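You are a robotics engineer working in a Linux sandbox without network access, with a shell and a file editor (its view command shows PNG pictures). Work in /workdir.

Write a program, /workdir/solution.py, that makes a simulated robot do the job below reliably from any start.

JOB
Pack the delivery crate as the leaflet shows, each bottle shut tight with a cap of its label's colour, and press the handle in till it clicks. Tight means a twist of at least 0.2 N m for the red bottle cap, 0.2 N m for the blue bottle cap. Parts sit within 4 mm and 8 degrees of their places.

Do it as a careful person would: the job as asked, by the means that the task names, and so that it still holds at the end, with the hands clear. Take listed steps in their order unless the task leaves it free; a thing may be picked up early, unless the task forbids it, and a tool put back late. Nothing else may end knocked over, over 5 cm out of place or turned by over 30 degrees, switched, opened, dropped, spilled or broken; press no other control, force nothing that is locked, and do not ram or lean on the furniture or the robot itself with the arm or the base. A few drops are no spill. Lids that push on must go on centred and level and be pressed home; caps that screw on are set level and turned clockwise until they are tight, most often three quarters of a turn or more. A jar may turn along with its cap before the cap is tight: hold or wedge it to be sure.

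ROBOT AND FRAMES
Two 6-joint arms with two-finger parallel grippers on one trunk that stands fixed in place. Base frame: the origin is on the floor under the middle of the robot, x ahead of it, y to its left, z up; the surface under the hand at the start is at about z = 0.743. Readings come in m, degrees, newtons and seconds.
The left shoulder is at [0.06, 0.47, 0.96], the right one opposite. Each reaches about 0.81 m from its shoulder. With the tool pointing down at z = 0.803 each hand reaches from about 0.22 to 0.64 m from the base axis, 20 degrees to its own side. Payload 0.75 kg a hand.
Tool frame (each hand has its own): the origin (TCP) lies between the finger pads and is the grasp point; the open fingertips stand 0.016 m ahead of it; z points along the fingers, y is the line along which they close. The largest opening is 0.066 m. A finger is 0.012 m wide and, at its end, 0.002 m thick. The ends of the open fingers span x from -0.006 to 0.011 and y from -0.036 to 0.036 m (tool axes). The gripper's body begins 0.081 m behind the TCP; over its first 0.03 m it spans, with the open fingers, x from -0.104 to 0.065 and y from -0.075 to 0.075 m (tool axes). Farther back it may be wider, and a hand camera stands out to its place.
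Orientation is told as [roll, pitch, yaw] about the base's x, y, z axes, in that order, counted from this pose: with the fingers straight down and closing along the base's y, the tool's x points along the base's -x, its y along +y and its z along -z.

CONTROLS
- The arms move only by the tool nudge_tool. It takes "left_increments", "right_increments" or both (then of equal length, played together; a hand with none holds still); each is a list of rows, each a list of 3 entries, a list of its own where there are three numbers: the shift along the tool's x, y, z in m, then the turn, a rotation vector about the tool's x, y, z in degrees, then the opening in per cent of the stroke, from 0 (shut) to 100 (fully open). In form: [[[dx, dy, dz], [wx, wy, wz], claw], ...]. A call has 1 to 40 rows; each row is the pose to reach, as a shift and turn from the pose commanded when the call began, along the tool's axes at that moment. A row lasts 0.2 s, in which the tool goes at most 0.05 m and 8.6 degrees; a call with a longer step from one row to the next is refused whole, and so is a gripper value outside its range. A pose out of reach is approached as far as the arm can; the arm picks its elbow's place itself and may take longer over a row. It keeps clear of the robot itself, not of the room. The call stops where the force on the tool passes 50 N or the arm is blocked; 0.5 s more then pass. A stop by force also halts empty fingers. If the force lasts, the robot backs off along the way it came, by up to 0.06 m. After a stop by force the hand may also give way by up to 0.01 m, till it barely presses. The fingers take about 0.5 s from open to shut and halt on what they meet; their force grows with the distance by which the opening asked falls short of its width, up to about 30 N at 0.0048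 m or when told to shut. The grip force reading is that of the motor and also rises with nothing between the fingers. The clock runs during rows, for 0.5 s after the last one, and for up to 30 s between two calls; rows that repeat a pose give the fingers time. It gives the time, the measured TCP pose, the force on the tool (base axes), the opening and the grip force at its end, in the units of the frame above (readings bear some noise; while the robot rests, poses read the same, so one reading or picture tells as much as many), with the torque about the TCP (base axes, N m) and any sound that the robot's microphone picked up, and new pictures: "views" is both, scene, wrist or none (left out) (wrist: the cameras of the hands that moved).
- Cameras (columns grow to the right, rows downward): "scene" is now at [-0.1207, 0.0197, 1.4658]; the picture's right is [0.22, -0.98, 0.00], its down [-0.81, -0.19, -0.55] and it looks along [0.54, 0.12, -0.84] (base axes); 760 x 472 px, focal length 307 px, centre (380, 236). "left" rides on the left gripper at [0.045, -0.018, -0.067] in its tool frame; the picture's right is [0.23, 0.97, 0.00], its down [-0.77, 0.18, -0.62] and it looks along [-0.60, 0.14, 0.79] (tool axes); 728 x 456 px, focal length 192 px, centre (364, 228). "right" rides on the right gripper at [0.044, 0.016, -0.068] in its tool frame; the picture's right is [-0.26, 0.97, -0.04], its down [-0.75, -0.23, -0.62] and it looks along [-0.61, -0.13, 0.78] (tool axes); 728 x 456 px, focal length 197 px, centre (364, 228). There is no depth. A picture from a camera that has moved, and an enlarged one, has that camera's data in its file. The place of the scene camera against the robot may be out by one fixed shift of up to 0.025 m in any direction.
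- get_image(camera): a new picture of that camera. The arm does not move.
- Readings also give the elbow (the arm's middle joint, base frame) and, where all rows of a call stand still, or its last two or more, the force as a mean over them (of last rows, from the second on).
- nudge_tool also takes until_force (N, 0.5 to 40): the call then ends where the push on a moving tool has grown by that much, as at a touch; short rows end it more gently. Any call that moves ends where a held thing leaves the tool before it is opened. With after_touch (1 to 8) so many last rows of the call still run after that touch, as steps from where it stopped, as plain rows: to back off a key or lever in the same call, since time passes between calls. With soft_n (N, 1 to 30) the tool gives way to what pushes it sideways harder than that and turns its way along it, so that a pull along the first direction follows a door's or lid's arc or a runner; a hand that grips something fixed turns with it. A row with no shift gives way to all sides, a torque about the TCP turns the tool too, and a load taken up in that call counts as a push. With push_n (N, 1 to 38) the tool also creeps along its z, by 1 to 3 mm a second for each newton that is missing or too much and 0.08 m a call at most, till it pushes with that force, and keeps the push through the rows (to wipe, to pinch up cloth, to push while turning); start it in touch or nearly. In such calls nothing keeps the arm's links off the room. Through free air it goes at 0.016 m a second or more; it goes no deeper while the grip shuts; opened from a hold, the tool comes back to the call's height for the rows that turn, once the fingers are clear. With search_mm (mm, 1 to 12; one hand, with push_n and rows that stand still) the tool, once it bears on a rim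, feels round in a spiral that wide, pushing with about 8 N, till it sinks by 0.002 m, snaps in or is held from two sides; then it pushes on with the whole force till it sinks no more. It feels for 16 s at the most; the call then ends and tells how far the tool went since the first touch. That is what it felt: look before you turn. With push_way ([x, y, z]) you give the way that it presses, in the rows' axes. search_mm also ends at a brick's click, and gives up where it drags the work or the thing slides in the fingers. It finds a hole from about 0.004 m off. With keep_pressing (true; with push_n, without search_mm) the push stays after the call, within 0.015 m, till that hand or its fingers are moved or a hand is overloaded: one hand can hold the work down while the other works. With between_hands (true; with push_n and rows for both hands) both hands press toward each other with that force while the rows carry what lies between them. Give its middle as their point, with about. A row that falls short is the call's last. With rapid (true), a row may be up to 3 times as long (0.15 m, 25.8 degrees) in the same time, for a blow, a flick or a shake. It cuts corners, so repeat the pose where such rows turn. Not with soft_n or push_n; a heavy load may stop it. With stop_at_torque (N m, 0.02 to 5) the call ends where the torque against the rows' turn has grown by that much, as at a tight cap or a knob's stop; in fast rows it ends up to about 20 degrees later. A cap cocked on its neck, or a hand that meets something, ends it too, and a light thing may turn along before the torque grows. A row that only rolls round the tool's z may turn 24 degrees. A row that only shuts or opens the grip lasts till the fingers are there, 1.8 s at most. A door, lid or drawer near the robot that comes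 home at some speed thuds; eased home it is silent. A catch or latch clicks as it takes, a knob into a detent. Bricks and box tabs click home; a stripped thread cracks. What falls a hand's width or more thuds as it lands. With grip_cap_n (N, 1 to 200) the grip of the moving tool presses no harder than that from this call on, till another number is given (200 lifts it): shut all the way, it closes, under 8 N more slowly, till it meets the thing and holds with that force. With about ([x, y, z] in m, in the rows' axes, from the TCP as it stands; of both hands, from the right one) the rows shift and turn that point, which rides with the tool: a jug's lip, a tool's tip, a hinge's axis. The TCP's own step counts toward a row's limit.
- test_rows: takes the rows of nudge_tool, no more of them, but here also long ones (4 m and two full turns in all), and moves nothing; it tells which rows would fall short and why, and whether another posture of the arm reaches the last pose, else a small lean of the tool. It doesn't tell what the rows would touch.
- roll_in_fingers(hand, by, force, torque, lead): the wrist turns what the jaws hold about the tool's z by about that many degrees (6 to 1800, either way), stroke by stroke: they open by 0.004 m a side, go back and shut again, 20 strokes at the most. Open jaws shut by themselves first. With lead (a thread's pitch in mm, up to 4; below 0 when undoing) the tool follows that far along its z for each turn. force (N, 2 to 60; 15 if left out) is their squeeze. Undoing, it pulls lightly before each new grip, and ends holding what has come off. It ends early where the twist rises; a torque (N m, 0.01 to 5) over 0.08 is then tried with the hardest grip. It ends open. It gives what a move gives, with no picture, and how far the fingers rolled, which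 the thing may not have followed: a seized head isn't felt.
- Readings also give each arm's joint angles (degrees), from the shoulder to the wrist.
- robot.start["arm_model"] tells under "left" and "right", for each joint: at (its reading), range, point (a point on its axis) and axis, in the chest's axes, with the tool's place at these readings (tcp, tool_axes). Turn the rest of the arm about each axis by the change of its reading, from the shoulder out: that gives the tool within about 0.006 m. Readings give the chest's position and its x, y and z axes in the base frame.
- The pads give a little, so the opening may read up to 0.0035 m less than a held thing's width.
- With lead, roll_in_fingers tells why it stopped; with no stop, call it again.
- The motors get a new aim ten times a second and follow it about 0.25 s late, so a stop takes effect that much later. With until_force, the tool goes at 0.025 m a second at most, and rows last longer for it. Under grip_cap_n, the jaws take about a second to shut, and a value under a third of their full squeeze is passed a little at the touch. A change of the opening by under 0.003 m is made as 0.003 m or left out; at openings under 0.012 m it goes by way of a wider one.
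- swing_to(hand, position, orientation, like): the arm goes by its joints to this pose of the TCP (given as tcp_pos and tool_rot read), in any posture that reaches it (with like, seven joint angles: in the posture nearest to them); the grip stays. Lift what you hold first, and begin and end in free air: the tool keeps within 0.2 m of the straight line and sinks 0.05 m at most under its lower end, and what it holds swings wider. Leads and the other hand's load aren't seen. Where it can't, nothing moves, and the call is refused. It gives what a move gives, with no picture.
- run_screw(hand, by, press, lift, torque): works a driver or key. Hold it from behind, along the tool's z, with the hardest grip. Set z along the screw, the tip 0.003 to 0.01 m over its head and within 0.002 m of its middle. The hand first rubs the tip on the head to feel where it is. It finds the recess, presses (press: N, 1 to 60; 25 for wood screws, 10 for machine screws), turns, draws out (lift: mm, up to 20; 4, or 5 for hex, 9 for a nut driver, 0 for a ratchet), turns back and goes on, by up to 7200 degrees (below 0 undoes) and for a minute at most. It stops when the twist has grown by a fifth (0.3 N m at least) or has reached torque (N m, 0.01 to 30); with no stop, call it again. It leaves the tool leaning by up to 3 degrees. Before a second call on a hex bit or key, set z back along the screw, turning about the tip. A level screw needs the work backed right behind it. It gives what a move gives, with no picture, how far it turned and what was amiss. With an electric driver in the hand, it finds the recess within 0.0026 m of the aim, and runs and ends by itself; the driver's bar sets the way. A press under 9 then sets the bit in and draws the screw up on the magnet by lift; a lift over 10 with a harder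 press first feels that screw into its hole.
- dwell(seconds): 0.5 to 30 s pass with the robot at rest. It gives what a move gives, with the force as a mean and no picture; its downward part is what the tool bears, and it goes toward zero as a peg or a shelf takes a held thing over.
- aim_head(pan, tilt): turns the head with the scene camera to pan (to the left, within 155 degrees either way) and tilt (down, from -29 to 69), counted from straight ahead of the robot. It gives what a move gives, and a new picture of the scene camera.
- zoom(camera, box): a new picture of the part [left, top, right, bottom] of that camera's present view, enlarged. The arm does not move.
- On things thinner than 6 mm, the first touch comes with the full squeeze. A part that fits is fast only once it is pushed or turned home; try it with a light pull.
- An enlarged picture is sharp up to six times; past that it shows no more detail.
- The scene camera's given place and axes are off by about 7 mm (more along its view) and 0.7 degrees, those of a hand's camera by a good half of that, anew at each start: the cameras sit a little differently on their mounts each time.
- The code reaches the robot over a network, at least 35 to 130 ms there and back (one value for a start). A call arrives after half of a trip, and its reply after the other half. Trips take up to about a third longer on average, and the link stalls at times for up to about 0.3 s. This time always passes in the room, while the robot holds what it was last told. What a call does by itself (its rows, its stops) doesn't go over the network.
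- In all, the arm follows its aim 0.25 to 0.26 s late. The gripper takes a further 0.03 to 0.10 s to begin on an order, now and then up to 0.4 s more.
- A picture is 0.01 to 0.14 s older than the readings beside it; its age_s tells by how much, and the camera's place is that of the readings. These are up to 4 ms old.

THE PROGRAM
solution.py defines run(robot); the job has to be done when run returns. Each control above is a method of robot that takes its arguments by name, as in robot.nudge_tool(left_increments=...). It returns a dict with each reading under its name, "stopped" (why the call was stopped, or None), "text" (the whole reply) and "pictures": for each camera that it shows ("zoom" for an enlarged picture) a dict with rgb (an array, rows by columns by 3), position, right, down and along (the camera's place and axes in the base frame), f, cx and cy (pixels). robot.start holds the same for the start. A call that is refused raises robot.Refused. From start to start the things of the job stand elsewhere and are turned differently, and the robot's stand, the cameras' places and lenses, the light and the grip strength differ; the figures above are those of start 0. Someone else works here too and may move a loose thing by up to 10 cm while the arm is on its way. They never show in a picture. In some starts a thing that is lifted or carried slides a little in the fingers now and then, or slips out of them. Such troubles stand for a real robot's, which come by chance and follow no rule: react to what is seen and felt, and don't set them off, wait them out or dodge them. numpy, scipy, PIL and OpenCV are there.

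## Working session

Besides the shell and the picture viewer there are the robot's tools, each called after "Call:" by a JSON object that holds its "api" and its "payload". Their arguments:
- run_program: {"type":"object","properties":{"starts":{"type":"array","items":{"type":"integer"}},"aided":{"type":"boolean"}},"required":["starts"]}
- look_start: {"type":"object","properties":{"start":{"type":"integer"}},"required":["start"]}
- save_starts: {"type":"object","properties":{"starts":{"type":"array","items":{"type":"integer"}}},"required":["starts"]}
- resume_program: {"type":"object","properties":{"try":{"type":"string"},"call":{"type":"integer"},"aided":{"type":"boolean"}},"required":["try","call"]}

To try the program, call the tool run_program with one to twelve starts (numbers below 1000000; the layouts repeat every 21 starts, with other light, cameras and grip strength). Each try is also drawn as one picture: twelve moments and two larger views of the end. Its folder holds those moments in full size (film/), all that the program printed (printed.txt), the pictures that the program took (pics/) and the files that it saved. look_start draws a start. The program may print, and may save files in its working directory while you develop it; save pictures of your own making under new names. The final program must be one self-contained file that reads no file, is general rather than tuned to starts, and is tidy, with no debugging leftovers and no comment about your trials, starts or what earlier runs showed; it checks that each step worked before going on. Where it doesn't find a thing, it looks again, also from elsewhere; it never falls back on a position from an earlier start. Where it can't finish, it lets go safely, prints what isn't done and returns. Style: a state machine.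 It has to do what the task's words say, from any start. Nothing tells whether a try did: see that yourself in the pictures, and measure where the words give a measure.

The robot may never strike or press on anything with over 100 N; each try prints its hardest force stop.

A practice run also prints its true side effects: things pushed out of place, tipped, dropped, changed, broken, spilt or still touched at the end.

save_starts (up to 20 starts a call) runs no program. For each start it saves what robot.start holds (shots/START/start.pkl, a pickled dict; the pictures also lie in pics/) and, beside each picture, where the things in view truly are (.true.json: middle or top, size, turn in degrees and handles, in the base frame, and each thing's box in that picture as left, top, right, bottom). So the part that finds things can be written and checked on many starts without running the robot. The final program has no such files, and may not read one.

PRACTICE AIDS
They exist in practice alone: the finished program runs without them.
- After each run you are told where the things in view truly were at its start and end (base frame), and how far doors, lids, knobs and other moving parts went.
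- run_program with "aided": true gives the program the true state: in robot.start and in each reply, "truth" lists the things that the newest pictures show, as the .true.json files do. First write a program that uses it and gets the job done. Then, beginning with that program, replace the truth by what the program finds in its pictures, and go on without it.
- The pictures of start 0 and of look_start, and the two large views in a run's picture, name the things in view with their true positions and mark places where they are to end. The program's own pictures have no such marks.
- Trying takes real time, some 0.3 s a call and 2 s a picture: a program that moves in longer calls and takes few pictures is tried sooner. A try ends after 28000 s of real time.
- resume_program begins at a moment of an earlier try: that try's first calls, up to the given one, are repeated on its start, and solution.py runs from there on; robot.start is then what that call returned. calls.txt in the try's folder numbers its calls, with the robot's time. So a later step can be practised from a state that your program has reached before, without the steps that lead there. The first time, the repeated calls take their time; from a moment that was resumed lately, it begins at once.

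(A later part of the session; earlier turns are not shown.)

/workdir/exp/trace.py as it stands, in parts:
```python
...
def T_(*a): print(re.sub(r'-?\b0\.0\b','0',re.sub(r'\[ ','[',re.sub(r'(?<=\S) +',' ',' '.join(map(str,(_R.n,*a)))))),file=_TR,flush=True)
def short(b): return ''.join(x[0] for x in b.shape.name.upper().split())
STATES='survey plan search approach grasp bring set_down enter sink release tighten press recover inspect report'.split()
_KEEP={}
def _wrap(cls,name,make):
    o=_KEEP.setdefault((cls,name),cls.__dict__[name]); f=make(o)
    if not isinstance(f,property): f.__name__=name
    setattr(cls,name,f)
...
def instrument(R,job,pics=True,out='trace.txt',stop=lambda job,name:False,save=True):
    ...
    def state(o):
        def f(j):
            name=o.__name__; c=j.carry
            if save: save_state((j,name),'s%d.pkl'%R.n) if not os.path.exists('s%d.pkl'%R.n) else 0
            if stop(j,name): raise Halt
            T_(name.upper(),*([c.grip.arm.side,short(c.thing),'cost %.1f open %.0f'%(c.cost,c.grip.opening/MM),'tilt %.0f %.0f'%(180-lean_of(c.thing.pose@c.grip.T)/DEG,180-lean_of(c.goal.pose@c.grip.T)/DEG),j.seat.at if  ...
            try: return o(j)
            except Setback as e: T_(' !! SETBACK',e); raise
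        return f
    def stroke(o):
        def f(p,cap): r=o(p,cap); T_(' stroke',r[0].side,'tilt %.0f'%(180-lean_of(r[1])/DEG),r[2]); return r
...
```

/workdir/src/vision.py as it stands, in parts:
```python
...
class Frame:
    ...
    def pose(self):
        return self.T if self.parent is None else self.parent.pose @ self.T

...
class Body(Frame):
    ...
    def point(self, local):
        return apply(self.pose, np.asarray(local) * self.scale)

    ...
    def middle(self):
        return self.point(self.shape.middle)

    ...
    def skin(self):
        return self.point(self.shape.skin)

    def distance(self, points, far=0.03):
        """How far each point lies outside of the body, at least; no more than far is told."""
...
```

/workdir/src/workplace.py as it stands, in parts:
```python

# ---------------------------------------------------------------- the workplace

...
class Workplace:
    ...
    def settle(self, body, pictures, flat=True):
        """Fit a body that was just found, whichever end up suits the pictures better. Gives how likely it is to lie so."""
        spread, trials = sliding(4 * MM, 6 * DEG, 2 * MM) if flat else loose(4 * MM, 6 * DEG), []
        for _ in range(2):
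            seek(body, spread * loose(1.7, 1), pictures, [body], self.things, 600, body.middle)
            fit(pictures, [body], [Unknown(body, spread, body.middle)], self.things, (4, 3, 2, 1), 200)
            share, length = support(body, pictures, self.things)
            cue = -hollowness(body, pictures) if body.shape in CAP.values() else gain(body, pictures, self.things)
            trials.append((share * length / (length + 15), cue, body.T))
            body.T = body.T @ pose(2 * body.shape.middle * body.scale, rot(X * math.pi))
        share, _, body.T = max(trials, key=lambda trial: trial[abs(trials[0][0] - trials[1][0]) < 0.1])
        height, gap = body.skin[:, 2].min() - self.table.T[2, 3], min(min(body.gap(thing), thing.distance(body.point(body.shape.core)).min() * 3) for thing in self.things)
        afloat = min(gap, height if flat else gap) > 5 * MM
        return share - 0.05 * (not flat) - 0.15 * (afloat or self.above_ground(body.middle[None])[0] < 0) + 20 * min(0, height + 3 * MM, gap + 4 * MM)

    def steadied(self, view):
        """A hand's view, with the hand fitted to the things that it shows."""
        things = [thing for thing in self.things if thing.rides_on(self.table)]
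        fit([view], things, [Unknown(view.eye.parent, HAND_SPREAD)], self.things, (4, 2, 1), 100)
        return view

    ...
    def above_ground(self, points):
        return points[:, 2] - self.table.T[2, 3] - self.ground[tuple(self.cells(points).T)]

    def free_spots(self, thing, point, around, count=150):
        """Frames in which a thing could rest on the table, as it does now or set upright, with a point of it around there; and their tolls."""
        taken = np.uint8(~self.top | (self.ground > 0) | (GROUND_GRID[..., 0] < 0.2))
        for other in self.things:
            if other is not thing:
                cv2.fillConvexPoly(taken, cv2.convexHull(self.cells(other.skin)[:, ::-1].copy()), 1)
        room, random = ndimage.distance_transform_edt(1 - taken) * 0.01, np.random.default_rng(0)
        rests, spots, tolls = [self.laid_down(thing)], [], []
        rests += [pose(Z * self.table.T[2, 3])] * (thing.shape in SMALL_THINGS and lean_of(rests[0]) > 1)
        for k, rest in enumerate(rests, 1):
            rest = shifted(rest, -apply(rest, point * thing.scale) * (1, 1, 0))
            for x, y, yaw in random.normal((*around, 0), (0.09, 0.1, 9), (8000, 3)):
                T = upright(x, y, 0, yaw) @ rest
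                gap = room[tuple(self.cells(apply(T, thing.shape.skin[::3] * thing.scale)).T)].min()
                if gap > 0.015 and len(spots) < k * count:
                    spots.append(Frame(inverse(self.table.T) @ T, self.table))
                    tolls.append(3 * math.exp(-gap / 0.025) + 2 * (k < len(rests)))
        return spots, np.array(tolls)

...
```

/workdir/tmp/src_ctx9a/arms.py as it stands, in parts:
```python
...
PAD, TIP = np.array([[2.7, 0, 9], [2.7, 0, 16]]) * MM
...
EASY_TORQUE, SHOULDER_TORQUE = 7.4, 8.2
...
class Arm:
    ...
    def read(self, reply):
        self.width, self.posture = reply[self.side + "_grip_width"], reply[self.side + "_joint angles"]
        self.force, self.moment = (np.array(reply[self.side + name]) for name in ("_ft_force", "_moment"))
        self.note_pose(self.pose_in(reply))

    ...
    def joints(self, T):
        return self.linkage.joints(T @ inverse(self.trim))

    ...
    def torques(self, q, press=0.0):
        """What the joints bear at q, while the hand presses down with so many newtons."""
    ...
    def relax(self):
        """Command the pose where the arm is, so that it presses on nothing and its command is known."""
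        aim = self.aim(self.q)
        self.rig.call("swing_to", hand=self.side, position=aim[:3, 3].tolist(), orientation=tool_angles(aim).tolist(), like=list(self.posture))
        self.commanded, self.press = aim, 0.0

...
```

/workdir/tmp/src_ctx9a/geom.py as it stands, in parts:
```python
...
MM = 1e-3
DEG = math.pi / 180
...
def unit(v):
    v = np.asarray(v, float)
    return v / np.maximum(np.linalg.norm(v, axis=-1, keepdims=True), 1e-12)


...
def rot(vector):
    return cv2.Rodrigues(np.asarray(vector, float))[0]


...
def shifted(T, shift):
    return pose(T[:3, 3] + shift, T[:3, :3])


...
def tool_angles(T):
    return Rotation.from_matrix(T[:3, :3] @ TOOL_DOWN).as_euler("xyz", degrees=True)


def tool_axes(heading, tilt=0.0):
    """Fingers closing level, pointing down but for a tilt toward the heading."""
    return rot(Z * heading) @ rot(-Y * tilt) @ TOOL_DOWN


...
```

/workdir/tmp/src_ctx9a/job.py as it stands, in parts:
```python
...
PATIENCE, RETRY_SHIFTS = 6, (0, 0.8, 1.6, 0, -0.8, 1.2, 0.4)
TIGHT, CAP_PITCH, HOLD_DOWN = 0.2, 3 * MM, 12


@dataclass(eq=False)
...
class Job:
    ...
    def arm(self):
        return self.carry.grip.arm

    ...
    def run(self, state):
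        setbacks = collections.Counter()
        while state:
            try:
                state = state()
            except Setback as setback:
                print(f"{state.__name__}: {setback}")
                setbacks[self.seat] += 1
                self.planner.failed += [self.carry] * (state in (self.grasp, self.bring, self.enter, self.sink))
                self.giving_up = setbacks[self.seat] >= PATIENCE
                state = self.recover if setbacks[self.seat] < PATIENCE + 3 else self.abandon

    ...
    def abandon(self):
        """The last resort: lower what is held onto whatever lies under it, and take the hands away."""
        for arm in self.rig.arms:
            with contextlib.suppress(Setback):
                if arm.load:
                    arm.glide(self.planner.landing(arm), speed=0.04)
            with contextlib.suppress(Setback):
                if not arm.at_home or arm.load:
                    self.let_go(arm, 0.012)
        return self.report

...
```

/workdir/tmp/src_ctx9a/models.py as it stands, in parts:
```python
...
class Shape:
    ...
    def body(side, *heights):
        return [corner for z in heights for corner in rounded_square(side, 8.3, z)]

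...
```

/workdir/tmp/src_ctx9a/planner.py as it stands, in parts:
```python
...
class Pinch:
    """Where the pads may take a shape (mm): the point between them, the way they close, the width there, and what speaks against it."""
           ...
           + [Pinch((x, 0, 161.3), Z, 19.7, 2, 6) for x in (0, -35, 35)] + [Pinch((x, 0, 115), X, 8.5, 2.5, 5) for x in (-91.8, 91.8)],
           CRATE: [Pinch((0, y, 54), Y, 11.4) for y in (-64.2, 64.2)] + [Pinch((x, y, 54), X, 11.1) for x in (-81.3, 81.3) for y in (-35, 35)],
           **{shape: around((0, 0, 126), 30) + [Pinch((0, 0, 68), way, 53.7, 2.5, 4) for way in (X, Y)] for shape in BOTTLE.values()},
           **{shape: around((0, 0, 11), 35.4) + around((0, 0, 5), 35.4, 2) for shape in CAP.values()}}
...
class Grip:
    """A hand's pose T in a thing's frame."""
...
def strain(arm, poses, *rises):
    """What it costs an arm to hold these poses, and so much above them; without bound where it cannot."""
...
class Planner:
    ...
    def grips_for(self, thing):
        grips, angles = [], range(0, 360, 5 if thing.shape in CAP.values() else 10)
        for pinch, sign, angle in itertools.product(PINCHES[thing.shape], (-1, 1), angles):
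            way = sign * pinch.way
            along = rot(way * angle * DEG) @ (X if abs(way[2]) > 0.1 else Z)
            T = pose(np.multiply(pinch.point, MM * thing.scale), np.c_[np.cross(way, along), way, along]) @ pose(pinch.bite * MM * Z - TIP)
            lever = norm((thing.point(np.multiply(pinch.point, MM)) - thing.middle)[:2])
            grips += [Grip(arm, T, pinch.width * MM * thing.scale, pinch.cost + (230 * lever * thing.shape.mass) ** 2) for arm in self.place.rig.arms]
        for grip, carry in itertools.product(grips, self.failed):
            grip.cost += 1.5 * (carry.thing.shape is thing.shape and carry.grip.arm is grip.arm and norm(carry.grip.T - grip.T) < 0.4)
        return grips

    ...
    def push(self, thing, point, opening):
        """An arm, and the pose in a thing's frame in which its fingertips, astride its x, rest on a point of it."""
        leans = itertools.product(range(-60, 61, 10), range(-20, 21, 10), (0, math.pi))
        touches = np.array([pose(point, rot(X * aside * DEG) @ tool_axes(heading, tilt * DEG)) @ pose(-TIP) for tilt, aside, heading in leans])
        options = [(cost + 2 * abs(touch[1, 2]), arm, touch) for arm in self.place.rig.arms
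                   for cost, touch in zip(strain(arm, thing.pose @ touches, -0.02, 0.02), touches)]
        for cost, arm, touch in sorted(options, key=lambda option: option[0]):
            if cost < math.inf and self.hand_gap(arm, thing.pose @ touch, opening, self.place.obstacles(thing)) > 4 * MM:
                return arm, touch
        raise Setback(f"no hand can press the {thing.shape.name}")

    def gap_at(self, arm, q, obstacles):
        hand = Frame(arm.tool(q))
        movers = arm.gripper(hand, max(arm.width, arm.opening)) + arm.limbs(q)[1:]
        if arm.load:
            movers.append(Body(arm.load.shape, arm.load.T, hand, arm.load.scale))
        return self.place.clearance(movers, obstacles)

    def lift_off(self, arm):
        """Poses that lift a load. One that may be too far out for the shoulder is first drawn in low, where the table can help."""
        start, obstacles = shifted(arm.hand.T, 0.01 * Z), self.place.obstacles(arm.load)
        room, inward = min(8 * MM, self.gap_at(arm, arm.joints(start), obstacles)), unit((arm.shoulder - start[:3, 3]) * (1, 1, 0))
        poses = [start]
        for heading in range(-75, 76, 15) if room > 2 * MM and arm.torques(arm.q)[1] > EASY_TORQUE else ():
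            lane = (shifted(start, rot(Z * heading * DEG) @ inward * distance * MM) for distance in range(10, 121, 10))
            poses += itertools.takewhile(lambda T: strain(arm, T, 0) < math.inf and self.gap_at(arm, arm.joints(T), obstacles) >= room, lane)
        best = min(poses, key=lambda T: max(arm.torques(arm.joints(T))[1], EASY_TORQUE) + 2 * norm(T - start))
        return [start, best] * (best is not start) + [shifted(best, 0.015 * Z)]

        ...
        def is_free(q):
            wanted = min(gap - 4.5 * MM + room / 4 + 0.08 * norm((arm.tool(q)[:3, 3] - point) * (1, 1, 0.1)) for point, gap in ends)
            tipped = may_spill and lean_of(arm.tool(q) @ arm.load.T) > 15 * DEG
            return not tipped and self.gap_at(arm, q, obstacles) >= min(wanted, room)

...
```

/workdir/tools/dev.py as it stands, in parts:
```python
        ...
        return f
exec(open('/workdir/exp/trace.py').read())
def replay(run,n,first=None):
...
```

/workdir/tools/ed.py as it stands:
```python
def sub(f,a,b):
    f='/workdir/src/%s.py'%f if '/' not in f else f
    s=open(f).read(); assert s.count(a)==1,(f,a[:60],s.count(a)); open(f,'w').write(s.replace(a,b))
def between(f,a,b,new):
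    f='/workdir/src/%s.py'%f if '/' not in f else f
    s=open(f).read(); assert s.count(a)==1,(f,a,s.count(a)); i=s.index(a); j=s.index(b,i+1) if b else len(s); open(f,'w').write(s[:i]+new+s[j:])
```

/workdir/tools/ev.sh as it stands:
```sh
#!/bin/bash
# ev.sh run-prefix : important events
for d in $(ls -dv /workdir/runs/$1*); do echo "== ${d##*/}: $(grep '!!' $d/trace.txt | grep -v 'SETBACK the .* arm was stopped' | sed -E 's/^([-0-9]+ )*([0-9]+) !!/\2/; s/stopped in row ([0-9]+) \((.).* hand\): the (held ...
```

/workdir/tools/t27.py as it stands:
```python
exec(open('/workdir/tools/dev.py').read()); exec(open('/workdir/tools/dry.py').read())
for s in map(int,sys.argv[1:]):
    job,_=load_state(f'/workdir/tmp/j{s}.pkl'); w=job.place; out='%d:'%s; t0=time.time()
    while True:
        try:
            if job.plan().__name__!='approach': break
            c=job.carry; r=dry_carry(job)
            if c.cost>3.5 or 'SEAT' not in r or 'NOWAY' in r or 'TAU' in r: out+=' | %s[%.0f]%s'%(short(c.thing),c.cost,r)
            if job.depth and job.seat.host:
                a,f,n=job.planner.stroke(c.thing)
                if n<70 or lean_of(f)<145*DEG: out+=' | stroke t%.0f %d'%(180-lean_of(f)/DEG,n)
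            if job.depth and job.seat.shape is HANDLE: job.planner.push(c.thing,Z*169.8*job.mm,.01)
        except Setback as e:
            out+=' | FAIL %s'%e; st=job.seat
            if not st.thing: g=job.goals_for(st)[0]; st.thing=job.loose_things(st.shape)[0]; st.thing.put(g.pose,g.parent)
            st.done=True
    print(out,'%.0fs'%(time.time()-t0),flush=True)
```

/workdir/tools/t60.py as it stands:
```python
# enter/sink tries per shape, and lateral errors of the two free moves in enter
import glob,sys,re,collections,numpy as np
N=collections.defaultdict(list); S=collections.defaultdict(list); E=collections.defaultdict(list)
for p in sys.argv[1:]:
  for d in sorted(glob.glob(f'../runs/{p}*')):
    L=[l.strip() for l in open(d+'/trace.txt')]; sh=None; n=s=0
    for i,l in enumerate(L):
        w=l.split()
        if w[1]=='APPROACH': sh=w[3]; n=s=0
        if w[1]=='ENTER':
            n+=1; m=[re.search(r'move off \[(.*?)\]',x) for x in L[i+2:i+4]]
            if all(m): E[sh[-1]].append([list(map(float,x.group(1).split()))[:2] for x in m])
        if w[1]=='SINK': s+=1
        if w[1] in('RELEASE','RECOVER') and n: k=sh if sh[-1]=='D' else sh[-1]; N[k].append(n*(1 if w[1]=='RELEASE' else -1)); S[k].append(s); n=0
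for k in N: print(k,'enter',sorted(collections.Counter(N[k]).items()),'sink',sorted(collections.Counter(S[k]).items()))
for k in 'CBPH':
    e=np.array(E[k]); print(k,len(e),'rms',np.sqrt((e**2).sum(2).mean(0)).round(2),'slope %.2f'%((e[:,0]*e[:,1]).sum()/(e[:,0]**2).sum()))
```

```bash
cd /workdir; export OMP_NUM_THREADS=1; PYTHONPATH=tools python3 - <<'E'
from ed import *
sub('arms','''orientation=tool_angles(aim).tolist(), like=list(self.posture))''','''orientation=tool_angles(aim).tolist(),
                      like=list(self.posture))''')
sub('planner','''for y in (-64.2, 64.2)] + [Pinch(''','''for y in (-64.2, 64.2)]
           + [Pinch(''')
sub('planner','''            grips += [Grip(arm, T, pinch.width * MM * thing.scale, pinch.cost + (230 * lever * thing.shape.mass) ** 2) for arm in self.place.rig.arms]
''','''            cost = pinch.cost + (230 * lever * thing.shape.mass) ** 2
            grips += [Grip(arm, T, pinch.width * MM * thing.scale, cost) for arm in self.place.rig.arms]
''')
sub('planner','''tool_axes(heading, tilt * DEG)) @ pose(-TIP) for tilt, aside, heading in leans])''','''tool_axes(heading, tilt * DEG)) @ pose(-TIP)
                            for tilt, aside, heading in leans])''')
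between('planner','''        start, obstacles = shifted(arm.hand.T, 0.01 * Z)''','''        best = min(poses, key''','''        def is_free(T):
            return strain(arm, T, 0) < math.inf and self.gap_at(arm, arm.joints(T), obstacles) >= room

        start, obstacles = shifted(arm.hand.T, 0.01 * Z), self.place.obstacles(arm.load)
        room = min(8 * MM, self.gap_at(arm, arm.joints(start), obstacles))
        poses, inward = [start], unit((arm.shoulder - start[:3, 3]) * (1, 1, 0))
        if room > 2 * MM and arm.torques(arm.q)[1] > EASY_TORQUE:
            for way in (rot(Z * heading * DEG) @ inward for heading in range(-75, 76, 15)):
                poses += itertools.takewhile(is_free, (shifted(start, way * distance * MM) for distance in range(10, 121, 10)))
''')
between('workplace','        height, gap = body.skin[:, 2].min()','    def steadied(self, view):','''        height, core = body.skin[:, 2].min() - self.table.T[2, 3], body.point(body.shape.core)
        gap = min(min(body.gap(thing), 3 * thing.distance(core).min()) for thing in self.things)
        afloat, buried = min(gap, height if flat else gap) > 5 * MM, self.above_ground(body.middle[None])[0] < 0
        return share - 0.05 * (not flat) - 0.15 * (afloat or buried) + 20 * min(0, height + 3 * MM, gap + 4 * MM)

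''')
sub('workplace','''Frames in which a thing could rest on the table, as it does now or set upright, with a point of it around there; and their tolls.''',
 '''Frames for a thing on the table, lying as now or upright, with a point of it around there; and their tolls.''')
sub('job','''            except Setback as setback:
                print''','''            except (Setback, ArithmeticError, IndexError, ValueError) as setback:
                print''')
E
awk 'length>130{print FILENAME":"FNR": "$0}' src/*.py | sed 's/src.//; s/.py//; s/:  */: /'
```

```text
arms:35: self.home = joints_for(self.shoulder, pose(self.shoulder + (0.28, 0.08 * inward, 0.13), tool_axes(60 * DEG * inward, 42 * DEG)))
job:25: bottles = [Seat(BOTTLE[colour], (48 * end, 30.8 * s, FLOOR), 0, 56, 105) for colour, end in ((RED, -1), (BLUE, 1)) for s in (-1, 1)]
job:126: carries = [planner.carry(thing, *aim, 6 * (thing.shape in SMALL_THINGS and lean_of(thing.pose) > 20 * DEG)) for thing in things]
job:128: carries += [planner.relay(thing, *aim, seat.shape not in SMALL_THINGS or lean_of(thing.pose) > 2.5) for thing in things]
job:287: thing.put(shifted(goal.pose, Z * max(0, self.load_offset()[2])) if self.depth else self.place.laid_down(thing), goal.parent)
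planner:7: """Where the pads may take a shape (mm): the point between them, the way they close, the width there, and what speaks against it."""
planner:21: SHORT_DIVIDER: [Pinch((x, 0, z), Y, 6, abs(x) / 80 + (z > 35)) for x in (-24, 24, -36, 36) for z in (35, 42)] + BY_THE_EDGES,
planner:26: + [Pinch((x, 0, 161.3), Z, 19.7, 2, 6) for x in (0, -35, 35)] + [Pinch((x, 0, 115), X, 8.5, 2.5, 5) for x in (-91.8, 91.8)],
planner:29: **{shape: around((0, 0, 126), 30) + [Pinch((0, 0, 68), way, 53.7, 2.5, 4) for way in (X, Y)] for shape in BOTTLE.values()},
planner:83: return a.arm is not b.arm and apart(-0.1) > 0.14 and (apart(0.01) > 0.024 or apart(-0.1) > 0.2 and abs(a.T[:, 1] @ b.T[:, 1]) < 0.2)
planner:110: T = pose(np.multiply(pinch.point, MM * thing.scale), np.c_[np.cross(way, along), way, along]) @ pose(pinch.bite * MM * Z - TIP)
planner:115: grip.cost += 1.5 * (carry.thing.shape is thing.shape and carry.grip.arm is grip.arm and norm(carry.grip.T - grip.T) < 0.4)
planner:169: return taking(g) < math.inf and Carry(thing, grips[g], goals[k], cost + taking(g) + self.leaving(thing, grips[g], goals[k]))
planner:198: change += 3 * crowding(self.hand_gap(seconds[h].arm, spots[s].pose @ seconds[h].T, seconds[h].opening, giver) - 6 * MM)
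planner:248: """An arm, its hand's first pose from a cap's middle and the degrees of a clockwise stroke: as long and as upright as can be."""
planner:253: turns = np.array([pose(rotation=tool_axes(-heading * DEG, sign * tilt * DEG)) @ pose(-PAD) for heading in range(0, 360, 10)])
planner:287: """Poses that lift a load. One that may be too far out for the shoulder is first drawn in low, where the table can help."""
planner:331: wanted = min(gap - 4.5 * MM + room / 4 + 0.08 * norm((arm.tool(q)[:3, 3] - point) * (1, 1, 0.1)) for point, gap in ends)
vision:59: return self.gap(other) < -2 * MM or any(a.distance(b.point(b.shape.core)).min() < 0 for a, b in ((self, other), (other, self)))
vision:531: """The pose in which a thing that covers a spot fills the clues best: in a rest on that level, or without one, leaning any way."""
vision:544: scores = np.mean([clue.at(points, shape.flesh_colour) @ weights / weights.sum() for clue in clues] * np.sqrt(areas.T), axis=0)
vision:559: rim, inside = rings = picture.sample(picture.project(cap.point([np.multiply(ring(d, 0), MM) + Z * z for d in (31.5, 24)]))[0])
workplace:88: found = hunt(shape, ON_FACE if shape is HANDLE else UPRIGHT, self.crate.scale, self.table, view, pictures, self.things)
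workplace:96: return [self.rig.shoot(box=self.rig.box_around(WORK_SPACE))] + [self.steadied(self.rig.shoot(arm)) for arm in self.rig.arms]
workplace:155: T = tumble(shape, self.crate.scale, rest, self.table.T[2, 3], spot, [clues[p] for p in witnesses], self.things, self.random)
workplace:156: trials += [tried(T @ upright(0, 0, 0, turn), rest is not None) for turn in (0, math.pi / 4)[:1 + (shape.symmetry == 4)]]
workplace:268: return np.round((points[..., :2] - GROUND_GRID[0, 0]) / 0.01).astype(np.int32).clip(0, np.array(self.ground.shape, np.int32) - 1)
workplace:295: return (np.abs(apply(inverse(self.crate.pose), thing.skin)[:, :2]) < np.array([78, 61]) * MM * thing.scale).all(1).any()
workplace:297: return [thing for thing in self.things if thing.parent is self.table and thing.shape not in (CRATE, STAND) and is_over(thing)]
workplace:306: return [spot for spot in spots if remoteness(spot) < max(0.57, remoteness(self.crate)) and self.above_ground(spot.skin).min() > -MM
workplace:383: around = [other for other in self.things if other is not thing and other.rides_on(self.table) and other.shape not in DIVIDERS]
```

```bash
cd /workdir; export OMP_NUM_THREADS=1; PYTHONPATH=tools python3 - <<'E'
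from ed import *
sub('job','except (Setback, ArithmeticError, IndexError, ValueError) as setback:','except TROUBLES as setback:')
sub('job','TIGHT, CAP_PITCH, HOLD_DOWN = 0.2, 3 * MM, 12\n','TIGHT, CAP_PITCH, HOLD_DOWN = 0.2, 3 * MM, 12\nTROUBLES = Setback, ArithmeticError, IndexError, ValueError\n')
s=open('src/job.py').read().replace('contextlib.suppress(Setback)','contextlib.suppress(*TROUBLES)'); open('src/job.py','w').write(s)
sub('/workdir/exp/trace.py',"            except Setback as e: T_(' !! SETBACK',e); raise\n","            except Setback as e: T_(' !! SETBACK',e); raise\n            except Exception as e: T_(' !! ERROR',e); print(traceback.format_exc(),file=_TR); raise\n")
E
./build.sh trace e11; python3 -c "import solution"; cd tools; python3 t27.py 1 | cut -c1-200; free -m | head -2
```

```text
2465 solution.py
1: | IP[4] r w28 t30/30>SEAT | BB[3] l w32 t50/50>SEAT TAU 8.7>7.6(80) | RB[2] l w32 t30/30>SEAT TAU 8.2>7.3(60) | RB[2] r w32 t40/40>SEAT TAU 8.3>7.3(70) | H[5] r w21 t10/54>air l w21 t41/30>SEAT 23s
               total        used        free      shared  buff/cache   available
Mem:            3983         418        3359          13         456        3565
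```

Call:
{"api": "run_program", "payload": {"starts": [3150,3153,3154,3156,3160,3163,3165,3169], "aided": true}}

```text
start 3150: the program ran to its end; ended at 1167 s after 1068 calls; force stops 0; side effects: none; picture: runs/047_start3150/film.png
truly, at the start (base frame, m): long divider middle [0.394, 0.233, 0.775], turned -102.0 degrees; short divider middle [0.354, 0.241, 0.775], turned 78.0 degrees; ice pack middle [0.482, 0.371, 0.792], turned -169.0 degrees; short divider middle [0.314, 0.249, 0.775], turned -102.0 degrees; ice pack middle [0.618, 0.081, 0.792], turned -132.0 degrees; black coffee bottle middle [0.655, 0.202, 0.814], turned -157.0 degrees; black coffee bottle middle [0.603, 0.273, 0.814], turned -136.0 degrees; milk coffee bottle middle [0.663, -0.086, 0.814], turned 57.0 degrees; milk coffee bottle middle [0.534, -0.224, 0.814], turned 103.0 degrees; red bottle cap middle [0.541, 0.193, 0.752], turned -50.0 degrees; red bottle cap middle [0.357, 0.447, 0.752], turned -148.0 degrees; blue bottle cap middle [0.37, -0.092, 0.752], turned -2.0 degrees; blue bottle cap middle [0.345, -0.036, 0.752], turned -106.0 degrees; carrying handle middle [0.393, -0.231, 0.754], turned -95.0 degrees; delivery crate middle [0.481, 0.056, 0.777], turned -91.0 degrees; slotted stand middle [0.354, 0.241, 0.754], turned -102.0 degrees
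truly, at the end (base frame, m): long divider middle [0.481, 0.056, 0.779], turned -92.0 degrees; short divider middle [0.48, 0.039, 0.779], turned -2.0 degrees; ice pack middle [0.512, 0.056, 0.803], turned 88.0 degrees; short divider middle [0.481, 0.073, 0.779], turned 178.0 degrees; ice pack middle [0.45, 0.056, 0.803], turned -92.0 degrees; black coffee bottle middle [0.451, 0.106, 0.824], turned 176.0 degrees; black coffee bottle middle [0.514, 0.104, 0.824], turned 176.0 degrees; milk coffee bottle middle [0.448, 0.008, 0.824], turned 87.0 degrees; milk coffee bottle middle [0.512, 0.006, 0.824], turned 87.0 degrees; red bottle cap middle [0.514, 0.104, 0.889], turned -72.0 degrees; red bottle cap middle [0.451, 0.106, 0.889], turned -145.0 degrees; blue bottle cap middle [0.448, 0.008, 0.889], turned -115.0 degrees; blue bottle cap middle [0.512, 0.006, 0.889], turned 172.0 degrees; carrying handle middle [0.481, 0.056, 0.86], turned 89.0 degrees; blue drip filter middle [0.316, -0.397, 0.773], turned -96.0 degrees; red drip filter middle [0.436, -0.393, 0.773], turned -91.0 degrees
the blue cap is tight at 0.53 N m
the blue cap is tight at 0.51 N m
the red cap is tight at 0.72 N m
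the red cap is tight at 0.59 N m
the handle has clicked in
the crate is packed

start 3153: the program ran to its end; ended at 1089 s after 988 calls; force stops 0; side effects: none; picture: runs/047_start3153/film.png
truly, at the start (base frame, m): long divider middle [0.355, 0.293, 0.77], turned 79.0 degrees; short divider middle [0.317, 0.301, 0.77], turned 79.0 degrees; ice pack middle [0.47, 0.313, 0.787], turned -149.0 degrees; short divider middle [0.278, 0.309, 0.77], turned -101.0 degrees; ice pack middle [0.527, 0.448, 0.787], turned 4.0 degrees; black coffee bottle middle [0.463, -0.052, 0.808], turned -69.0 degrees; black coffee bottle middle [0.615, -0.177, 0.808], turned 80.0 degrees; milk coffee bottle middle [0.309, 0.004, 0.808], turned -90.0 degrees; milk coffee bottle middle [0.595, 0.062, 0.808], turned 12.0 degrees; red bottle cap middle [0.246, -0.008, 0.748], turned -90.0 degrees; red bottle cap middle [0.252, 0.063, 0.748], turned -83.0 degrees; blue bottle cap middle [0.266, 0.194, 0.748], turned -89.0 degrees; blue bottle cap middle [0.406, 0.389, 0.748], turned -165.0 degrees; carrying handle middle [0.312, -0.161, 0.75], turned -92.0 degrees; delivery crate middle [0.46, 0.152, 0.772], turned -43.0 degrees; slotted stand middle [0.317, 0.301, 0.75], turned -101.0 degrees
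truly, at the end (base frame, m): short divider middle [0.472, 0.141, 0.774], turned -133.0 degrees; ice pack middle [0.48, 0.175, 0.797], turned -43.0 degrees; ice pack middle [0.439, 0.131, 0.797], turned 137.0 degrees; black coffee bottle middle [0.446, 0.207, 0.818], turned -135.0 degrees; black coffee bottle middle [0.404, 0.162, 0.818], turned 134.0 degrees; milk coffee bottle middle [0.516, 0.143, 0.818], turned -45.0 degrees; milk coffee bottle middle [0.473, 0.098, 0.818], turned 45.0 degrees; red bottle cap middle [0.404, 0.162, 0.881], turned -142.0 degrees; red bottle cap middle [0.446, 0.207, 0.881], turned -140.0 degrees; blue bottle cap middle [0.473, 0.098, 0.881], turned -31.0 degrees; blue bottle cap middle [0.516, 0.143, 0.881], turned -117.0 degrees; carrying handle middle [0.46, 0.152, 0.852], turned 137.0 degrees; red drip filter middle [0.388, -0.344, 0.771], turned -89.0 degrees; blue drip filter middle [0.248, -0.362, 0.771], turned -94.0 degrees; gold filter lid middle [0.3, -0.446, 0.754], turned -89.0 degrees; blue filter lid middle [0.413, -0.445, 0.754], turned -62.0 degrees
the blue cap is tight at 0.53 N m
the blue cap is tight at 0.55 N m
the red cap is tight at 0.69 N m
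the red cap is tight at 0.64 N m
the handle has clicked in
the crate is packed

start 3154: the program ran to its end; ended at 1168 s after 1005 calls; force stops 0; side effects: none; picture: runs/047_start3154/film.png
truly, at the start (base frame, m): long divider middle [0.424, 0.323, 0.76], turned 70.0 degrees; short divider middle [0.388, 0.336, 0.76], turned 70.0 degrees; ice pack middle [0.502, 0.262, 0.776], turned 41.0 degrees; short divider middle [0.352, 0.349, 0.76], turned 70.0 degrees; ice pack middle [0.284, 0.052, 0.776], turned -94.0 degrees; black coffee bottle middle [0.608, 0.093, 0.796], turned -150.0 degrees; black coffee bottle middle [0.565, -0.094, 0.796], turned -27.0 degrees; milk coffee bottle middle [0.545, -0.251, 0.796], turned -129.0 degrees; milk coffee bottle middle [0.51, 0.376, 0.796], turned -178.0 degrees; red bottle cap middle [0.303, 0.003, 0.739], turned 6.0 degrees; red bottle cap middle [0.348, 0.098, 0.739], turned -20.0 degrees; blue bottle cap middle [0.358, 0.236, 0.739], turned -92.0 degrees; blue bottle cap middle [0.55, -0.017, 0.739], turned -2.0 degrees; carrying handle middle [0.383, -0.224, 0.74], turned -97.0 degrees; slotted stand middle [0.388, 0.336, 0.74], turned -110.0 degrees; delivery crate middle [0.463, 0.086, 0.762], turned -113.0 degrees
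truly, at the end (base frame, m): ice pack middle [0.49, 0.076, 0.786], turned 67.0 degrees; ice pack middle [0.436, 0.098, 0.786], turned -113.0 degrees; black coffee bottle middle [0.508, 0.117, 0.806], turned -115.0 degrees; black coffee bottle middle [0.454, 0.14, 0.806], turned -26.0 degrees; milk coffee bottle middle [0.418, 0.057, 0.806], turned -26.0 degrees; milk coffee bottle middle [0.472, 0.033, 0.806], turned 155.0 degrees; red bottle cap middle [0.508, 0.117, 0.866], turned -110.0 degrees; red bottle cap middle [0.454, 0.14, 0.866], turned 158.0 degrees; blue bottle cap middle [0.472, 0.033, 0.866], turned 23.0 degrees; blue bottle cap middle [0.418, 0.057, 0.866], turned -144.0 degrees; carrying handle middle [0.463, 0.087, 0.839], turned 67.0 degrees; red drip filter middle [0.383, -0.38, 0.758], turned -94.0 degrees; blue drip filter middle [0.259, -0.371, 0.758], turned -85.0 degrees; slotted stand middle [0.384, 0.337, 0.74], turned -109.0 degrees; gold filter lid middle [0.266, -0.471, 0.745], turned -88.0 degrees; blue filter lid middle [0.388, -0.491, 0.745], turned -87.0 degrees
the blue cap is tight at 0.50 N m
the red cap is tight at 0.52 N m
the blue cap is tight at 0.62 N m
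the red cap is tight at 0.76 N m
the handle has clicked in
the crate is packed

start 3156: the program ran to its end; ended at 1121 s after 1012 calls; force stops 0; side effects: none; picture: runs/047_start3156/film.png
truly, at the start (base frame, m): long divider middle [0.387, 0.356, 0.771], turned 93.0 degrees; short divider middle [0.328, 0.36, 0.776], turned 86.0 degrees; ice pack middle [0.493, 0.32, 0.793], turned 40.0 degrees; short divider middle [0.29, 0.363, 0.776], turned 86.0 degrees; ice pack middle [0.325, 0.065, 0.793], turned 100.0 degrees; black coffee bottle middle [0.437, 0.485, 0.813], turned 156.0 degrees; black coffee bottle middle [0.512, -0.068, 0.813], turned -90.0 degrees; milk coffee bottle middle [0.606, -0.104, 0.813], turned -138.0 degrees; milk coffee bottle middle [0.572, 0.047, 0.813], turned -161.0 degrees; red bottle cap middle [0.62, 0.227, 0.755], turned -71.0 degrees; red bottle cap middle [0.329, 0.019, 0.755], turned -78.0 degrees; blue bottle cap middle [0.291, 0.195, 0.755], turned 73.0 degrees; blue bottle cap middle [0.318, 0.119, 0.755], turned -116.0 degrees; carrying handle middle [0.325, -0.13, 0.756], turned -92.0 degrees; delivery crate middle [0.462, 0.162, 0.778], turned -55.0 degrees; slotted stand middle [0.328, 0.36, 0.756], turned -94.0 degrees
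truly, at the end (base frame, m): ice pack middle [0.486, 0.179, 0.802], turned 125.0 degrees; ice pack middle [0.437, 0.145, 0.802], turned 125.0 degrees; black coffee bottle middle [0.461, 0.215, 0.822], turned 125.0 degrees; black coffee bottle middle [0.412, 0.182, 0.822], turned -148.0 degrees; milk coffee bottle middle [0.464, 0.107, 0.822], turned -147.0 degrees; milk coffee bottle middle [0.513, 0.141, 0.822], turned -147.0 degrees; red bottle cap middle [0.412, 0.182, 0.883], turned 153.0 degrees; red bottle cap middle [0.461, 0.215, 0.883], turned -165.0 degrees; blue bottle cap middle [0.464, 0.107, 0.883], turned -121.0 degrees; blue bottle cap middle [0.513, 0.141, 0.883], turned -174.0 degrees; carrying handle middle [0.462, 0.162, 0.856], turned 125.0 degrees; blue drip filter middle [0.275, -0.32, 0.778], turned -106.0 degrees; red drip filter middle [0.397, -0.295, 0.778], turned -104.0 degrees; gold filter lid middle [0.288, -0.437, 0.761], turned -126.0 degrees; slotted stand middle [0.322, 0.361, 0.756], turned -94.0 degrees; blue filter lid middle [0.413, -0.45, 0.761], turned -131.0 degrees
the blue cap is tight at 0.62 N m
the blue cap is tight at 0.75 N m
the red cap is tight at 0.77 N m
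the red cap is tight at 0.60 N m
bring: the right arm was stopped: stopped in row 4 (right hand): the held thing left the tool; the commanded pose is now the measured one
the handle has clicked in
the crate is packed

start 3160: the program ran to its end; ended at 1520 s after 1301 calls; force stops 0; side effects: none; picture: runs/047_start3160/film.png
truly, at the start (base frame, m): long divider middle [0.411, 0.226, 0.764], turned 107.0 degrees; short divider middle [0.371, 0.214, 0.764], turned 107.0 degrees; ice pack middle [0.539, -0.299, 0.782], turned 54.0 degrees; short divider middle [0.331, 0.202, 0.764], turned 107.0 degrees; ice pack middle [0.66, -0.049, 0.782], turned -20.0 degrees; black coffee bottle middle [0.679, 0.199, 0.804], turned 3.0 degrees; black coffee bottle middle [0.655, -0.159, 0.804], turned -79.0 degrees; milk coffee bottle middle [0.656, -0.295, 0.804], turned 8.0 degrees; milk coffee bottle middle [0.527, 0.284, 0.804], turned -117.0 degrees; red bottle cap middle [0.517, 0.175, 0.74], turned -153.0 degrees; red bottle cap middle [0.324, 0.03, 0.74], turned -179.0 degrees; blue bottle cap middle [0.369, -0.098, 0.74], turned -91.0 degrees; blue bottle cap middle [0.51, -0.133, 0.74], turned 111.0 degrees; carrying handle middle [0.392, -0.264, 0.742], turned -85.0 degrees; slotted stand middle [0.371, 0.214, 0.742], turned -73.0 degrees; delivery crate middle [0.527, 0.017, 0.766], turned -117.0 degrees
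truly, at the end (base frame, m): ice pack middle [0.556, 0.002, 0.792], turned 63.0 degrees; ice pack middle [0.498, 0.033, 0.792], turned 63.0 degrees; black coffee bottle middle [0.521, 0.077, 0.814], turned -30.0 degrees; black coffee bottle middle [0.579, 0.047, 0.814], turned 61.0 degrees; milk coffee bottle middle [0.534, -0.042, 0.814], turned -29.0 degrees; milk coffee bottle middle [0.476, -0.012, 0.814], turned 150.0 degrees; red bottle cap middle [0.521, 0.077, 0.88], turned 59.0 degrees; red bottle cap middle [0.579, 0.047, 0.88], turned 101.0 degrees; blue bottle cap middle [0.534, -0.042, 0.88], turned -174.0 degrees; blue bottle cap middle [0.476, -0.012, 0.88], turned -139.0 degrees; carrying handle middle [0.527, 0.017, 0.85], turned 63.0 degrees; blue drip filter middle [0.337, -0.426, 0.76], turned -92.0 degrees; red drip filter middle [0.442, -0.43, 0.76], turned -92.0 degrees; gold filter lid middle [0.295, -0.542, 0.746], turned -145.0 degrees; slotted stand middle [0.37, 0.214, 0.742], turned -74.0 degrees; blue filter lid middle [0.467, -0.524, 0.746], turned -129.0 degrees
grasp: the right arm was stopped: stopped in row 3 (right hand): the held thing left the tool; the commanded pose is now the measured one
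grasp: the right arm was stopped: stopped in row 3 (right hand): the held thing left the tool; the commanded pose is now the measured one
the red cap is tight at 0.63 N m
the blue cap is tight at 0.60 N m
the blue cap is tight at 0.74 N m
the red cap is tight at 0.67 N m
the handle has clicked in
the crate is packed

start 3163: the program ran to its end; ended at 1111 s after 916 calls; force stops 0; side effects: none; picture: runs/047_start3163/film.png
truly, at the start (base frame, m): long divider middle [0.374, 0.257, 0.763], turned 66.0 degrees; short divider middle [0.34, 0.272, 0.763], turned 66.0 degrees; ice pack middle [0.471, -0.261, 0.779], turned -177.0 degrees; short divider middle [0.306, 0.288, 0.763], turned 66.0 degrees; ice pack middle [0.451, 0.275, 0.779], turned -159.0 degrees; black coffee bottle middle [0.543, -0.028, 0.798], turned -1.0 degrees; black coffee bottle middle [0.505, 0.142, 0.798], turned 169.0 degrees; milk coffee bottle middle [0.319, 0.448, 0.798], turned -81.0 degrees; milk coffee bottle middle [0.6, -0.118, 0.798], turned 107.0 degrees; red bottle cap middle [0.257, 0.124, 0.742], turned 147.0 degrees; red bottle cap middle [0.292, 0.075, 0.742], turned -81.0 degrees; blue bottle cap middle [0.212, -0.028, 0.742], turned -57.0 degrees; carrying handle middle [0.399, -0.131, 0.743], turned -86.0 degrees; delivery crate middle [0.393, 0.085, 0.765], turned -83.0 degrees; slotted stand middle [0.34, 0.272, 0.743], turned -114.0 degrees; red drip filter middle [0.407, -0.355, 0.763], turned -76.0 degrees
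truly, at the end (base frame, m): long divider middle [0.393, 0.085, 0.766], turned 96.0 degrees; short divider middle [0.395, 0.07, 0.766], turned -174.0 degrees; ice pack middle [0.365, 0.083, 0.788], turned -84.0 degrees; short divider middle [0.391, 0.101, 0.766], turned -174.0 degrees; ice pack middle [0.421, 0.089, 0.788], turned -84.0 degrees; black coffee bottle middle [0.36, 0.127, 0.808], turned 3.0 degrees; black coffee bottle middle [0.417, 0.133, 0.808], turned -176.0 degrees; milk coffee bottle middle [0.427, 0.044, 0.808], turned -86.0 degrees; milk coffee bottle middle [0.369, 0.038, 0.808], turned 94.0 degrees; red bottle cap middle [0.417, 0.133, 0.867], turned 73.0 degrees; red bottle cap middle [0.36, 0.127, 0.867], turned 145.0 degrees; blue bottle cap middle [0.369, 0.038, 0.867], turned 26.0 degrees; blue bottle cap middle [0.427, 0.044, 0.867], turned 2.0 degrees; carrying handle middle [0.393, 0.086, 0.84], turned 96.0 degrees; red drip filter middle [0.407, -0.355, 0.763], turned -76.0 degrees; blue drip filter middle [0.264, -0.379, 0.763], turned -116.0 degrees
the blue cap is tight at 1.06 N m
the blue cap is tight at 1.01 N m
the red cap is tight at 0.91 N m
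the red cap is tight at 0.61 N m
the handle has clicked in
the crate is packed

start 3165: the program ran to its end; ended at 1366 s after 1202 calls; force stops 0; side effects: none; picture: runs/047_start3165/film.png
truly, at the start (base frame, m): long divider middle [0.41, 0.238, 0.761], turned 88.0 degrees; short divider middle [0.371, 0.239, 0.761], turned 88.0 degrees; ice pack middle [0.539, -0.348, 0.778], turned -9.0 degrees; short divider middle [0.35, 0.234, 0.761], turned 87.0 degrees; ice pack middle [0.627, 0.14, 0.778], turned -99.0 degrees; black coffee bottle middle [0.667, -0.078, 0.799], turned 154.0 degrees; black coffee bottle middle [0.541, 0.283, 0.799], turned -87.0 degrees; milk coffee bottle middle [0.544, -0.231, 0.799], turned 58.0 degrees; milk coffee bottle middle [0.386, -0.125, 0.799], turned -148.0 degrees; red bottle cap middle [0.565, 0.165, 0.739], turned -8.0 degrees; red bottle cap middle [0.336, 0.112, 0.739], turned 114.0 degrees; blue bottle cap middle [0.379, 0.034, 0.739], turned -123.0 degrees; blue bottle cap middle [0.327, -0.026, 0.739], turned 20.0 degrees; carrying handle middle [0.363, -0.281, 0.74], turned -96.0 degrees; delivery crate middle [0.516, 0.005, 0.763], turned -127.0 degrees; slotted stand middle [0.371, 0.239, 0.74], turned -92.0 degrees
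truly, at the end (base frame, m): ice pack middle [0.49, 0.023, 0.788], turned -128.0 degrees; ice pack middle [0.54, -0.016, 0.788], turned -128.0 degrees; black coffee bottle middle [0.521, 0.06, 0.809], turned 139.0 degrees; black coffee bottle middle [0.569, 0.022, 0.809], turned -40.0 degrees; milk coffee bottle middle [0.51, -0.052, 0.809], turned 50.0 degrees; milk coffee bottle middle [0.462, -0.014, 0.809], turned -132.0 degrees; red bottle cap middle [0.521, 0.06, 0.871], turned -156.0 degrees; red bottle cap middle [0.569, 0.022, 0.871], turned 57.0 degrees; blue bottle cap middle [0.462, -0.014, 0.871], turned 118.0 degrees; blue bottle cap middle [0.51, -0.052, 0.871], turned 173.0 degrees; carrying handle middle [0.515, 0.004, 0.843], turned 51.0 degrees; blue drip filter middle [0.31, -0.445, 0.762], turned -96.0 degrees; red drip filter middle [0.459, -0.468, 0.762], turned -104.0 degrees; gold filter lid middle [0.364, -0.539, 0.745], turned -112.0 degrees; slotted stand middle [0.369, 0.24, 0.74], turned -92.0 degrees; gold drip filter middle [0.565, -0.488, 0.762], turned -127.0 degrees
the red cap is tight at 1.10 N m
the red cap is tight at 0.74 N m
the blue cap is tight at 1.04 N m
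the blue cap is tight at 0.92 N m
bring: the right arm was stopped: stopped in row 7 (right hand): the held thing left the tool; the commanded pose is now the measured one
the handle has clicked in
the crate is packed

start 3169: the program ran to its end; ended at 1174 s after 1071 calls; force stops 0; side effects: none; picture: runs/047_start3169/film.png
truly, at the start (base frame, m): long divider middle [0.505, 0.209, 0.773], turned -132.0 degrees; short divider middle [0.473, 0.238, 0.773], turned 48.0 degrees; ice pack middle [0.621, 0.016, 0.792], turned 31.0 degrees; short divider middle [0.442, 0.267, 0.773], turned 48.0 degrees; ice pack middle [0.601, -0.13, 0.792], turned 178.0 degrees; black coffee bottle middle [0.622, 0.194, 0.814], turned -117.0 degrees; black coffee bottle middle [0.514, -0.301, 0.814], turned 50.0 degrees; milk coffee bottle middle [0.656, -0.326, 0.814], turned -49.0 degrees; milk coffee bottle middle [0.693, 0.088, 0.814], turned -83.0 degrees; red bottle cap middle [0.304, -0.052, 0.749], turned 68.0 degrees; red bottle cap middle [0.282, 0.053, 0.749], turned 155.0 degrees; blue bottle cap middle [0.371, 0.142, 0.749], turned -7.0 degrees; blue bottle cap middle [0.235, -0.189, 0.749], turned -3.0 degrees; carrying handle middle [0.36, -0.279, 0.751], turned -104.0 degrees; gold drip filter middle [0.446, -0.479, 0.77], turned -128.0 degrees; red drip filter middle [0.32, -0.44, 0.77], turned -103.0 degrees
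truly, at the end (base frame, m): short divider middle [0.435, -0.058, 0.778], turned 174.0 degrees; ice pack middle [0.403, -0.036, 0.802], turned 84.0 degrees; short divider middle [0.438, -0.022, 0.778], turned 174.0 degrees; ice pack middle [0.469, -0.044, 0.802], turned 84.0 degrees; black coffee bottle middle [0.475, 0.008, 0.825], turned -98.0 degrees; black coffee bottle middle [0.409, 0.014, 0.825], turned 81.0 degrees; milk coffee bottle middle [0.465, -0.094, 0.825], turned -8.0 degrees; milk coffee bottle middle [0.399, -0.088, 0.825], turned -99.0 degrees; red bottle cap middle [0.409, 0.014, 0.893], turned -61.0 degrees; red bottle cap middle [0.475, 0.008, 0.893], turned 92.0 degrees; blue bottle cap middle [0.399, -0.088, 0.893], turned -78.0 degrees; blue bottle cap middle [0.465, -0.094, 0.893], turned 141.0 degrees; carrying handle middle [0.436, -0.04, 0.862], turned 84.0 degrees; red drip filter middle [0.32, -0.44, 0.77], turned -103.0 degrees; blue drip filter middle [0.218, -0.416, 0.77], turned -103.0 degrees; gold drip filter middle [0.446, -0.479, 0.77], turned -128.0 degrees
the red cap is tight at 0.50 N m
the red cap is tight at 0.56 N m
the blue cap is tight at 0.51 N m
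the blue cap is tight at 0.63 N m
the handle has clicked in
the crate is packed
```

```bash
cd /workdir; export OMP_NUM_THREADS=1; cp -r src tmp/src_ctx9b; rm -rf runs/047*/pics; bash tools/ev.sh 047 | sed -E 's/[0-9]+ shifted [A-Z]+ \[[^]]*\]\|//g; s/\|[0-9]+ end.*//'; cd tools; python3 judge.py 047 | cut -c10-; python3 t60.py 047 | head -6; python3 t43.py 047 | cut -c1-170 | head -40
```

```text
== 047_start3150: 1047 snap 
== 047_start3153: 967 snap 
== 047_start3154: 984 snap 
== 047_start3156: 905 held thing left r4|922 found H [322 -125 757] lean 90 |991 snap 
== 047_start3160: 413 held thing left r3|430 found BB [658 -293 803] lean 0 |442 held thing left r3|459 found BB [658 -292 803] lean 0 |1280 snap 
== 047_start3163: 895 snap 
== 047_start3165: 1095 held thing left r7|1112 found H [364 -217 741] lean 90 |1161 snap 
== 047_start3169: 1050 snap 
3150 LD 0.0/+1/1 SD 0.8/+1/1 IP 0.8/+1/1 RB 0.8/+1/3 BB 0.8/+1/2 RC 0.8/-3/0 BC 0.8/-3/0 H 0.0/-1/0
3153 LD 1.0/+0/0 SD 0.7/+0/0 IP 1.4/+0/0 RB 0.2/+0/3 BB 1.4/+0/2 RC 0.2/-4/0 BC 1.4/-4/0 H 0.0/-1/0
3154 LD 0.0/+0/0 SD 0.4/+0/0 IP 0.6/+0/0 RB 0.9/+0/3 BB 0.8/+0/3 RC 0.9/-3/0 BC 0.8/-3/0 H 0.0/-0/0
3156 LD 1.0/-1/0 SD 1.5/-1/0 IP 0.7/-1/0 RB 2.2/-1/3 BB 0.3/-1/2 RC 2.2/-4/0 BC 0.3/-4/0 H 0.0/-1/0
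3160 LD 0.0/+1/0 SD 1.4/+1/0 IP 1.4/+1/0 RB 0.7/+1/3 BB 1.2/+1/3 RC 0.7/-3/0 BC 1.2/-3/0 H 0.0/-1/0
3163 LD 1.0/-0/0 SD 0.9/-0/1 IP 0.7/-0/0 RB 0.8/-0/3 BB 0.7/-0/2 RC 0.8/-3/0 BC 0.7/-3/0 H 0.0/-2/0
3165 LD 1.0/+0/1 SD 1.6/+0/1 IP 1.5/+0/1 RB 0.4/+0/2 BB 1.2/+0/3 RC 0.4/-3/0 BC 1.2/-3/0 H 0.0/-0/0
3169 LD 1.0/+0/0 SD 0.9/+0/0 IP 0.5/+0/0 RB 1.0/+0/3 BB 1.7/+0/3 RC 1.0/-3/0 BC 1.7/-3/0 H 0.0/-2/0
LD enter [(1, 8)] sink [(1, 8)]
SD enter [(1, 13), (2, 3)] sink [(1, 16)]
P enter [(1, 16)] sink [(1, 16)]
B enter [(1, 32)] sink [(1, 32)]
C enter [(1, 32)] sink [(1, 32)]
H enter [(1, 8)] sink [(1, 8)]
50 t30 mid -2..16 m7 424:54 424:51 424:24 424:20 424:54 424:57 424:27
50 t15 mid 2..15 m7 418:27 420:31 420:18 420:3 423:28 426:54 425:26
50 t10 mid 1..10 m5 412:17 414:20 414:4 414:1 424:51 424:75 424:33
50 t0 mid -3..11 m5 415:23 420:24 424:26 424:22 424:38 425:62 424:28
53 t0 mid -1..10 m6 392:11 404:14 413:22 417:48 417:29 418:59 417:25
53 t0 mid -4..10 m6 394:11 406:18 411:20 416:21 417:28 417:58 417:28
53 t0 mid 2..11 m6 418:14 429:26 433:42 433:35 433:53 434:74 433:36
53 t0 mid 2..11 m6 412:21 417:23 419:50 419:38 419:48 418:69 418:24
54 t15 mid 0..7 m4 460:6 471:8 481:17 486:15 489:28 490:53 490:25
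54 t0 mid -1..10 m5 455:2 467:13 479:20 483:24 488:27 491:55 491:30
54 t0 mid -2..9 m4 455:6 467:14 477:20 482:21 487:23 491:65 490:26
54 t0 mid -2..8 m4 452:7 464:10 476:16 481:21 485:22 489:78 489:33
56 t0 mid 4..11 m7 442:4 454:8 466:11 477:19 482:29 482:65 482:19
56 t0 mid 2..12 m7 453:8 465:5 477:15 488:24 493:36 493:80 493:31
56 t0 mid -2..13 m6 442:10 454:5 466:13 478:21 483:34 483:82 483:30
56 t0 mid 1..13 m7 453:5 465:17 470:19 475:27 480:24 482:63 481:29
60 t40 mid -33..8 m-2 505:0 510:8 510:2 510:0 519:44 519:66 519:22
60 t25 mid -8..11 m4 505:12 517:15 520:30 520:15 520:9 520:63 520:11
60 t20 mid -1..21 m9 499:19 502:23 506:27 511:34 516:28 519:76 519:21
60 t20 mid -1..12 m6 483:8 495:12 505:25 510:31 514:29 519:70 518:29
63 t0 mid 1..9 m6 374:6 386:14 397:19 401:19 406:26 408:109 406:48
63 t0 mid 0..9 m4 360:4 372:7 384:10 396:13 407:17 409:104 407:47
63 t0 mid 2..9 m6 360:3 372:1 384:6 393:11 405:21 407:93 407:47
63 t0 mid 0..9 m5 372:3 383:11 395:20 400:16 405:22 408:64 408:22
65 t35 mid -9..18 m2 473:10 485:11 491:20 492:14 492:4 497:114 496:18
65 t20 mid 0..15 m7 477:21 482:26 487:32 492:40 497:30 498:77 498:34
65 t20 mid -4..11 m2 473:9 473:-5 473:-1 484:11 496:18 497:106 496:39
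65 t15 mid -2..11 m3 445:0 457:0 469:4 481:6 493:11 498:93 497:21
69 t20 mid -3..15 m3 467:12 478:14 484:30 488:34 492:33 493:55 493:20
69 t0 mid 4..12 m8 457:19 462:24 466:32 471:37 474:41 478:60 477:22
69 t0 mid 1..11 m6 475:35 479:49 479:43 479:27 479:17 479:53 479:13
69 t0 mid 0..12 m6 495:32 494:38 494:18 495:32 495:48 495:66 495:16
```

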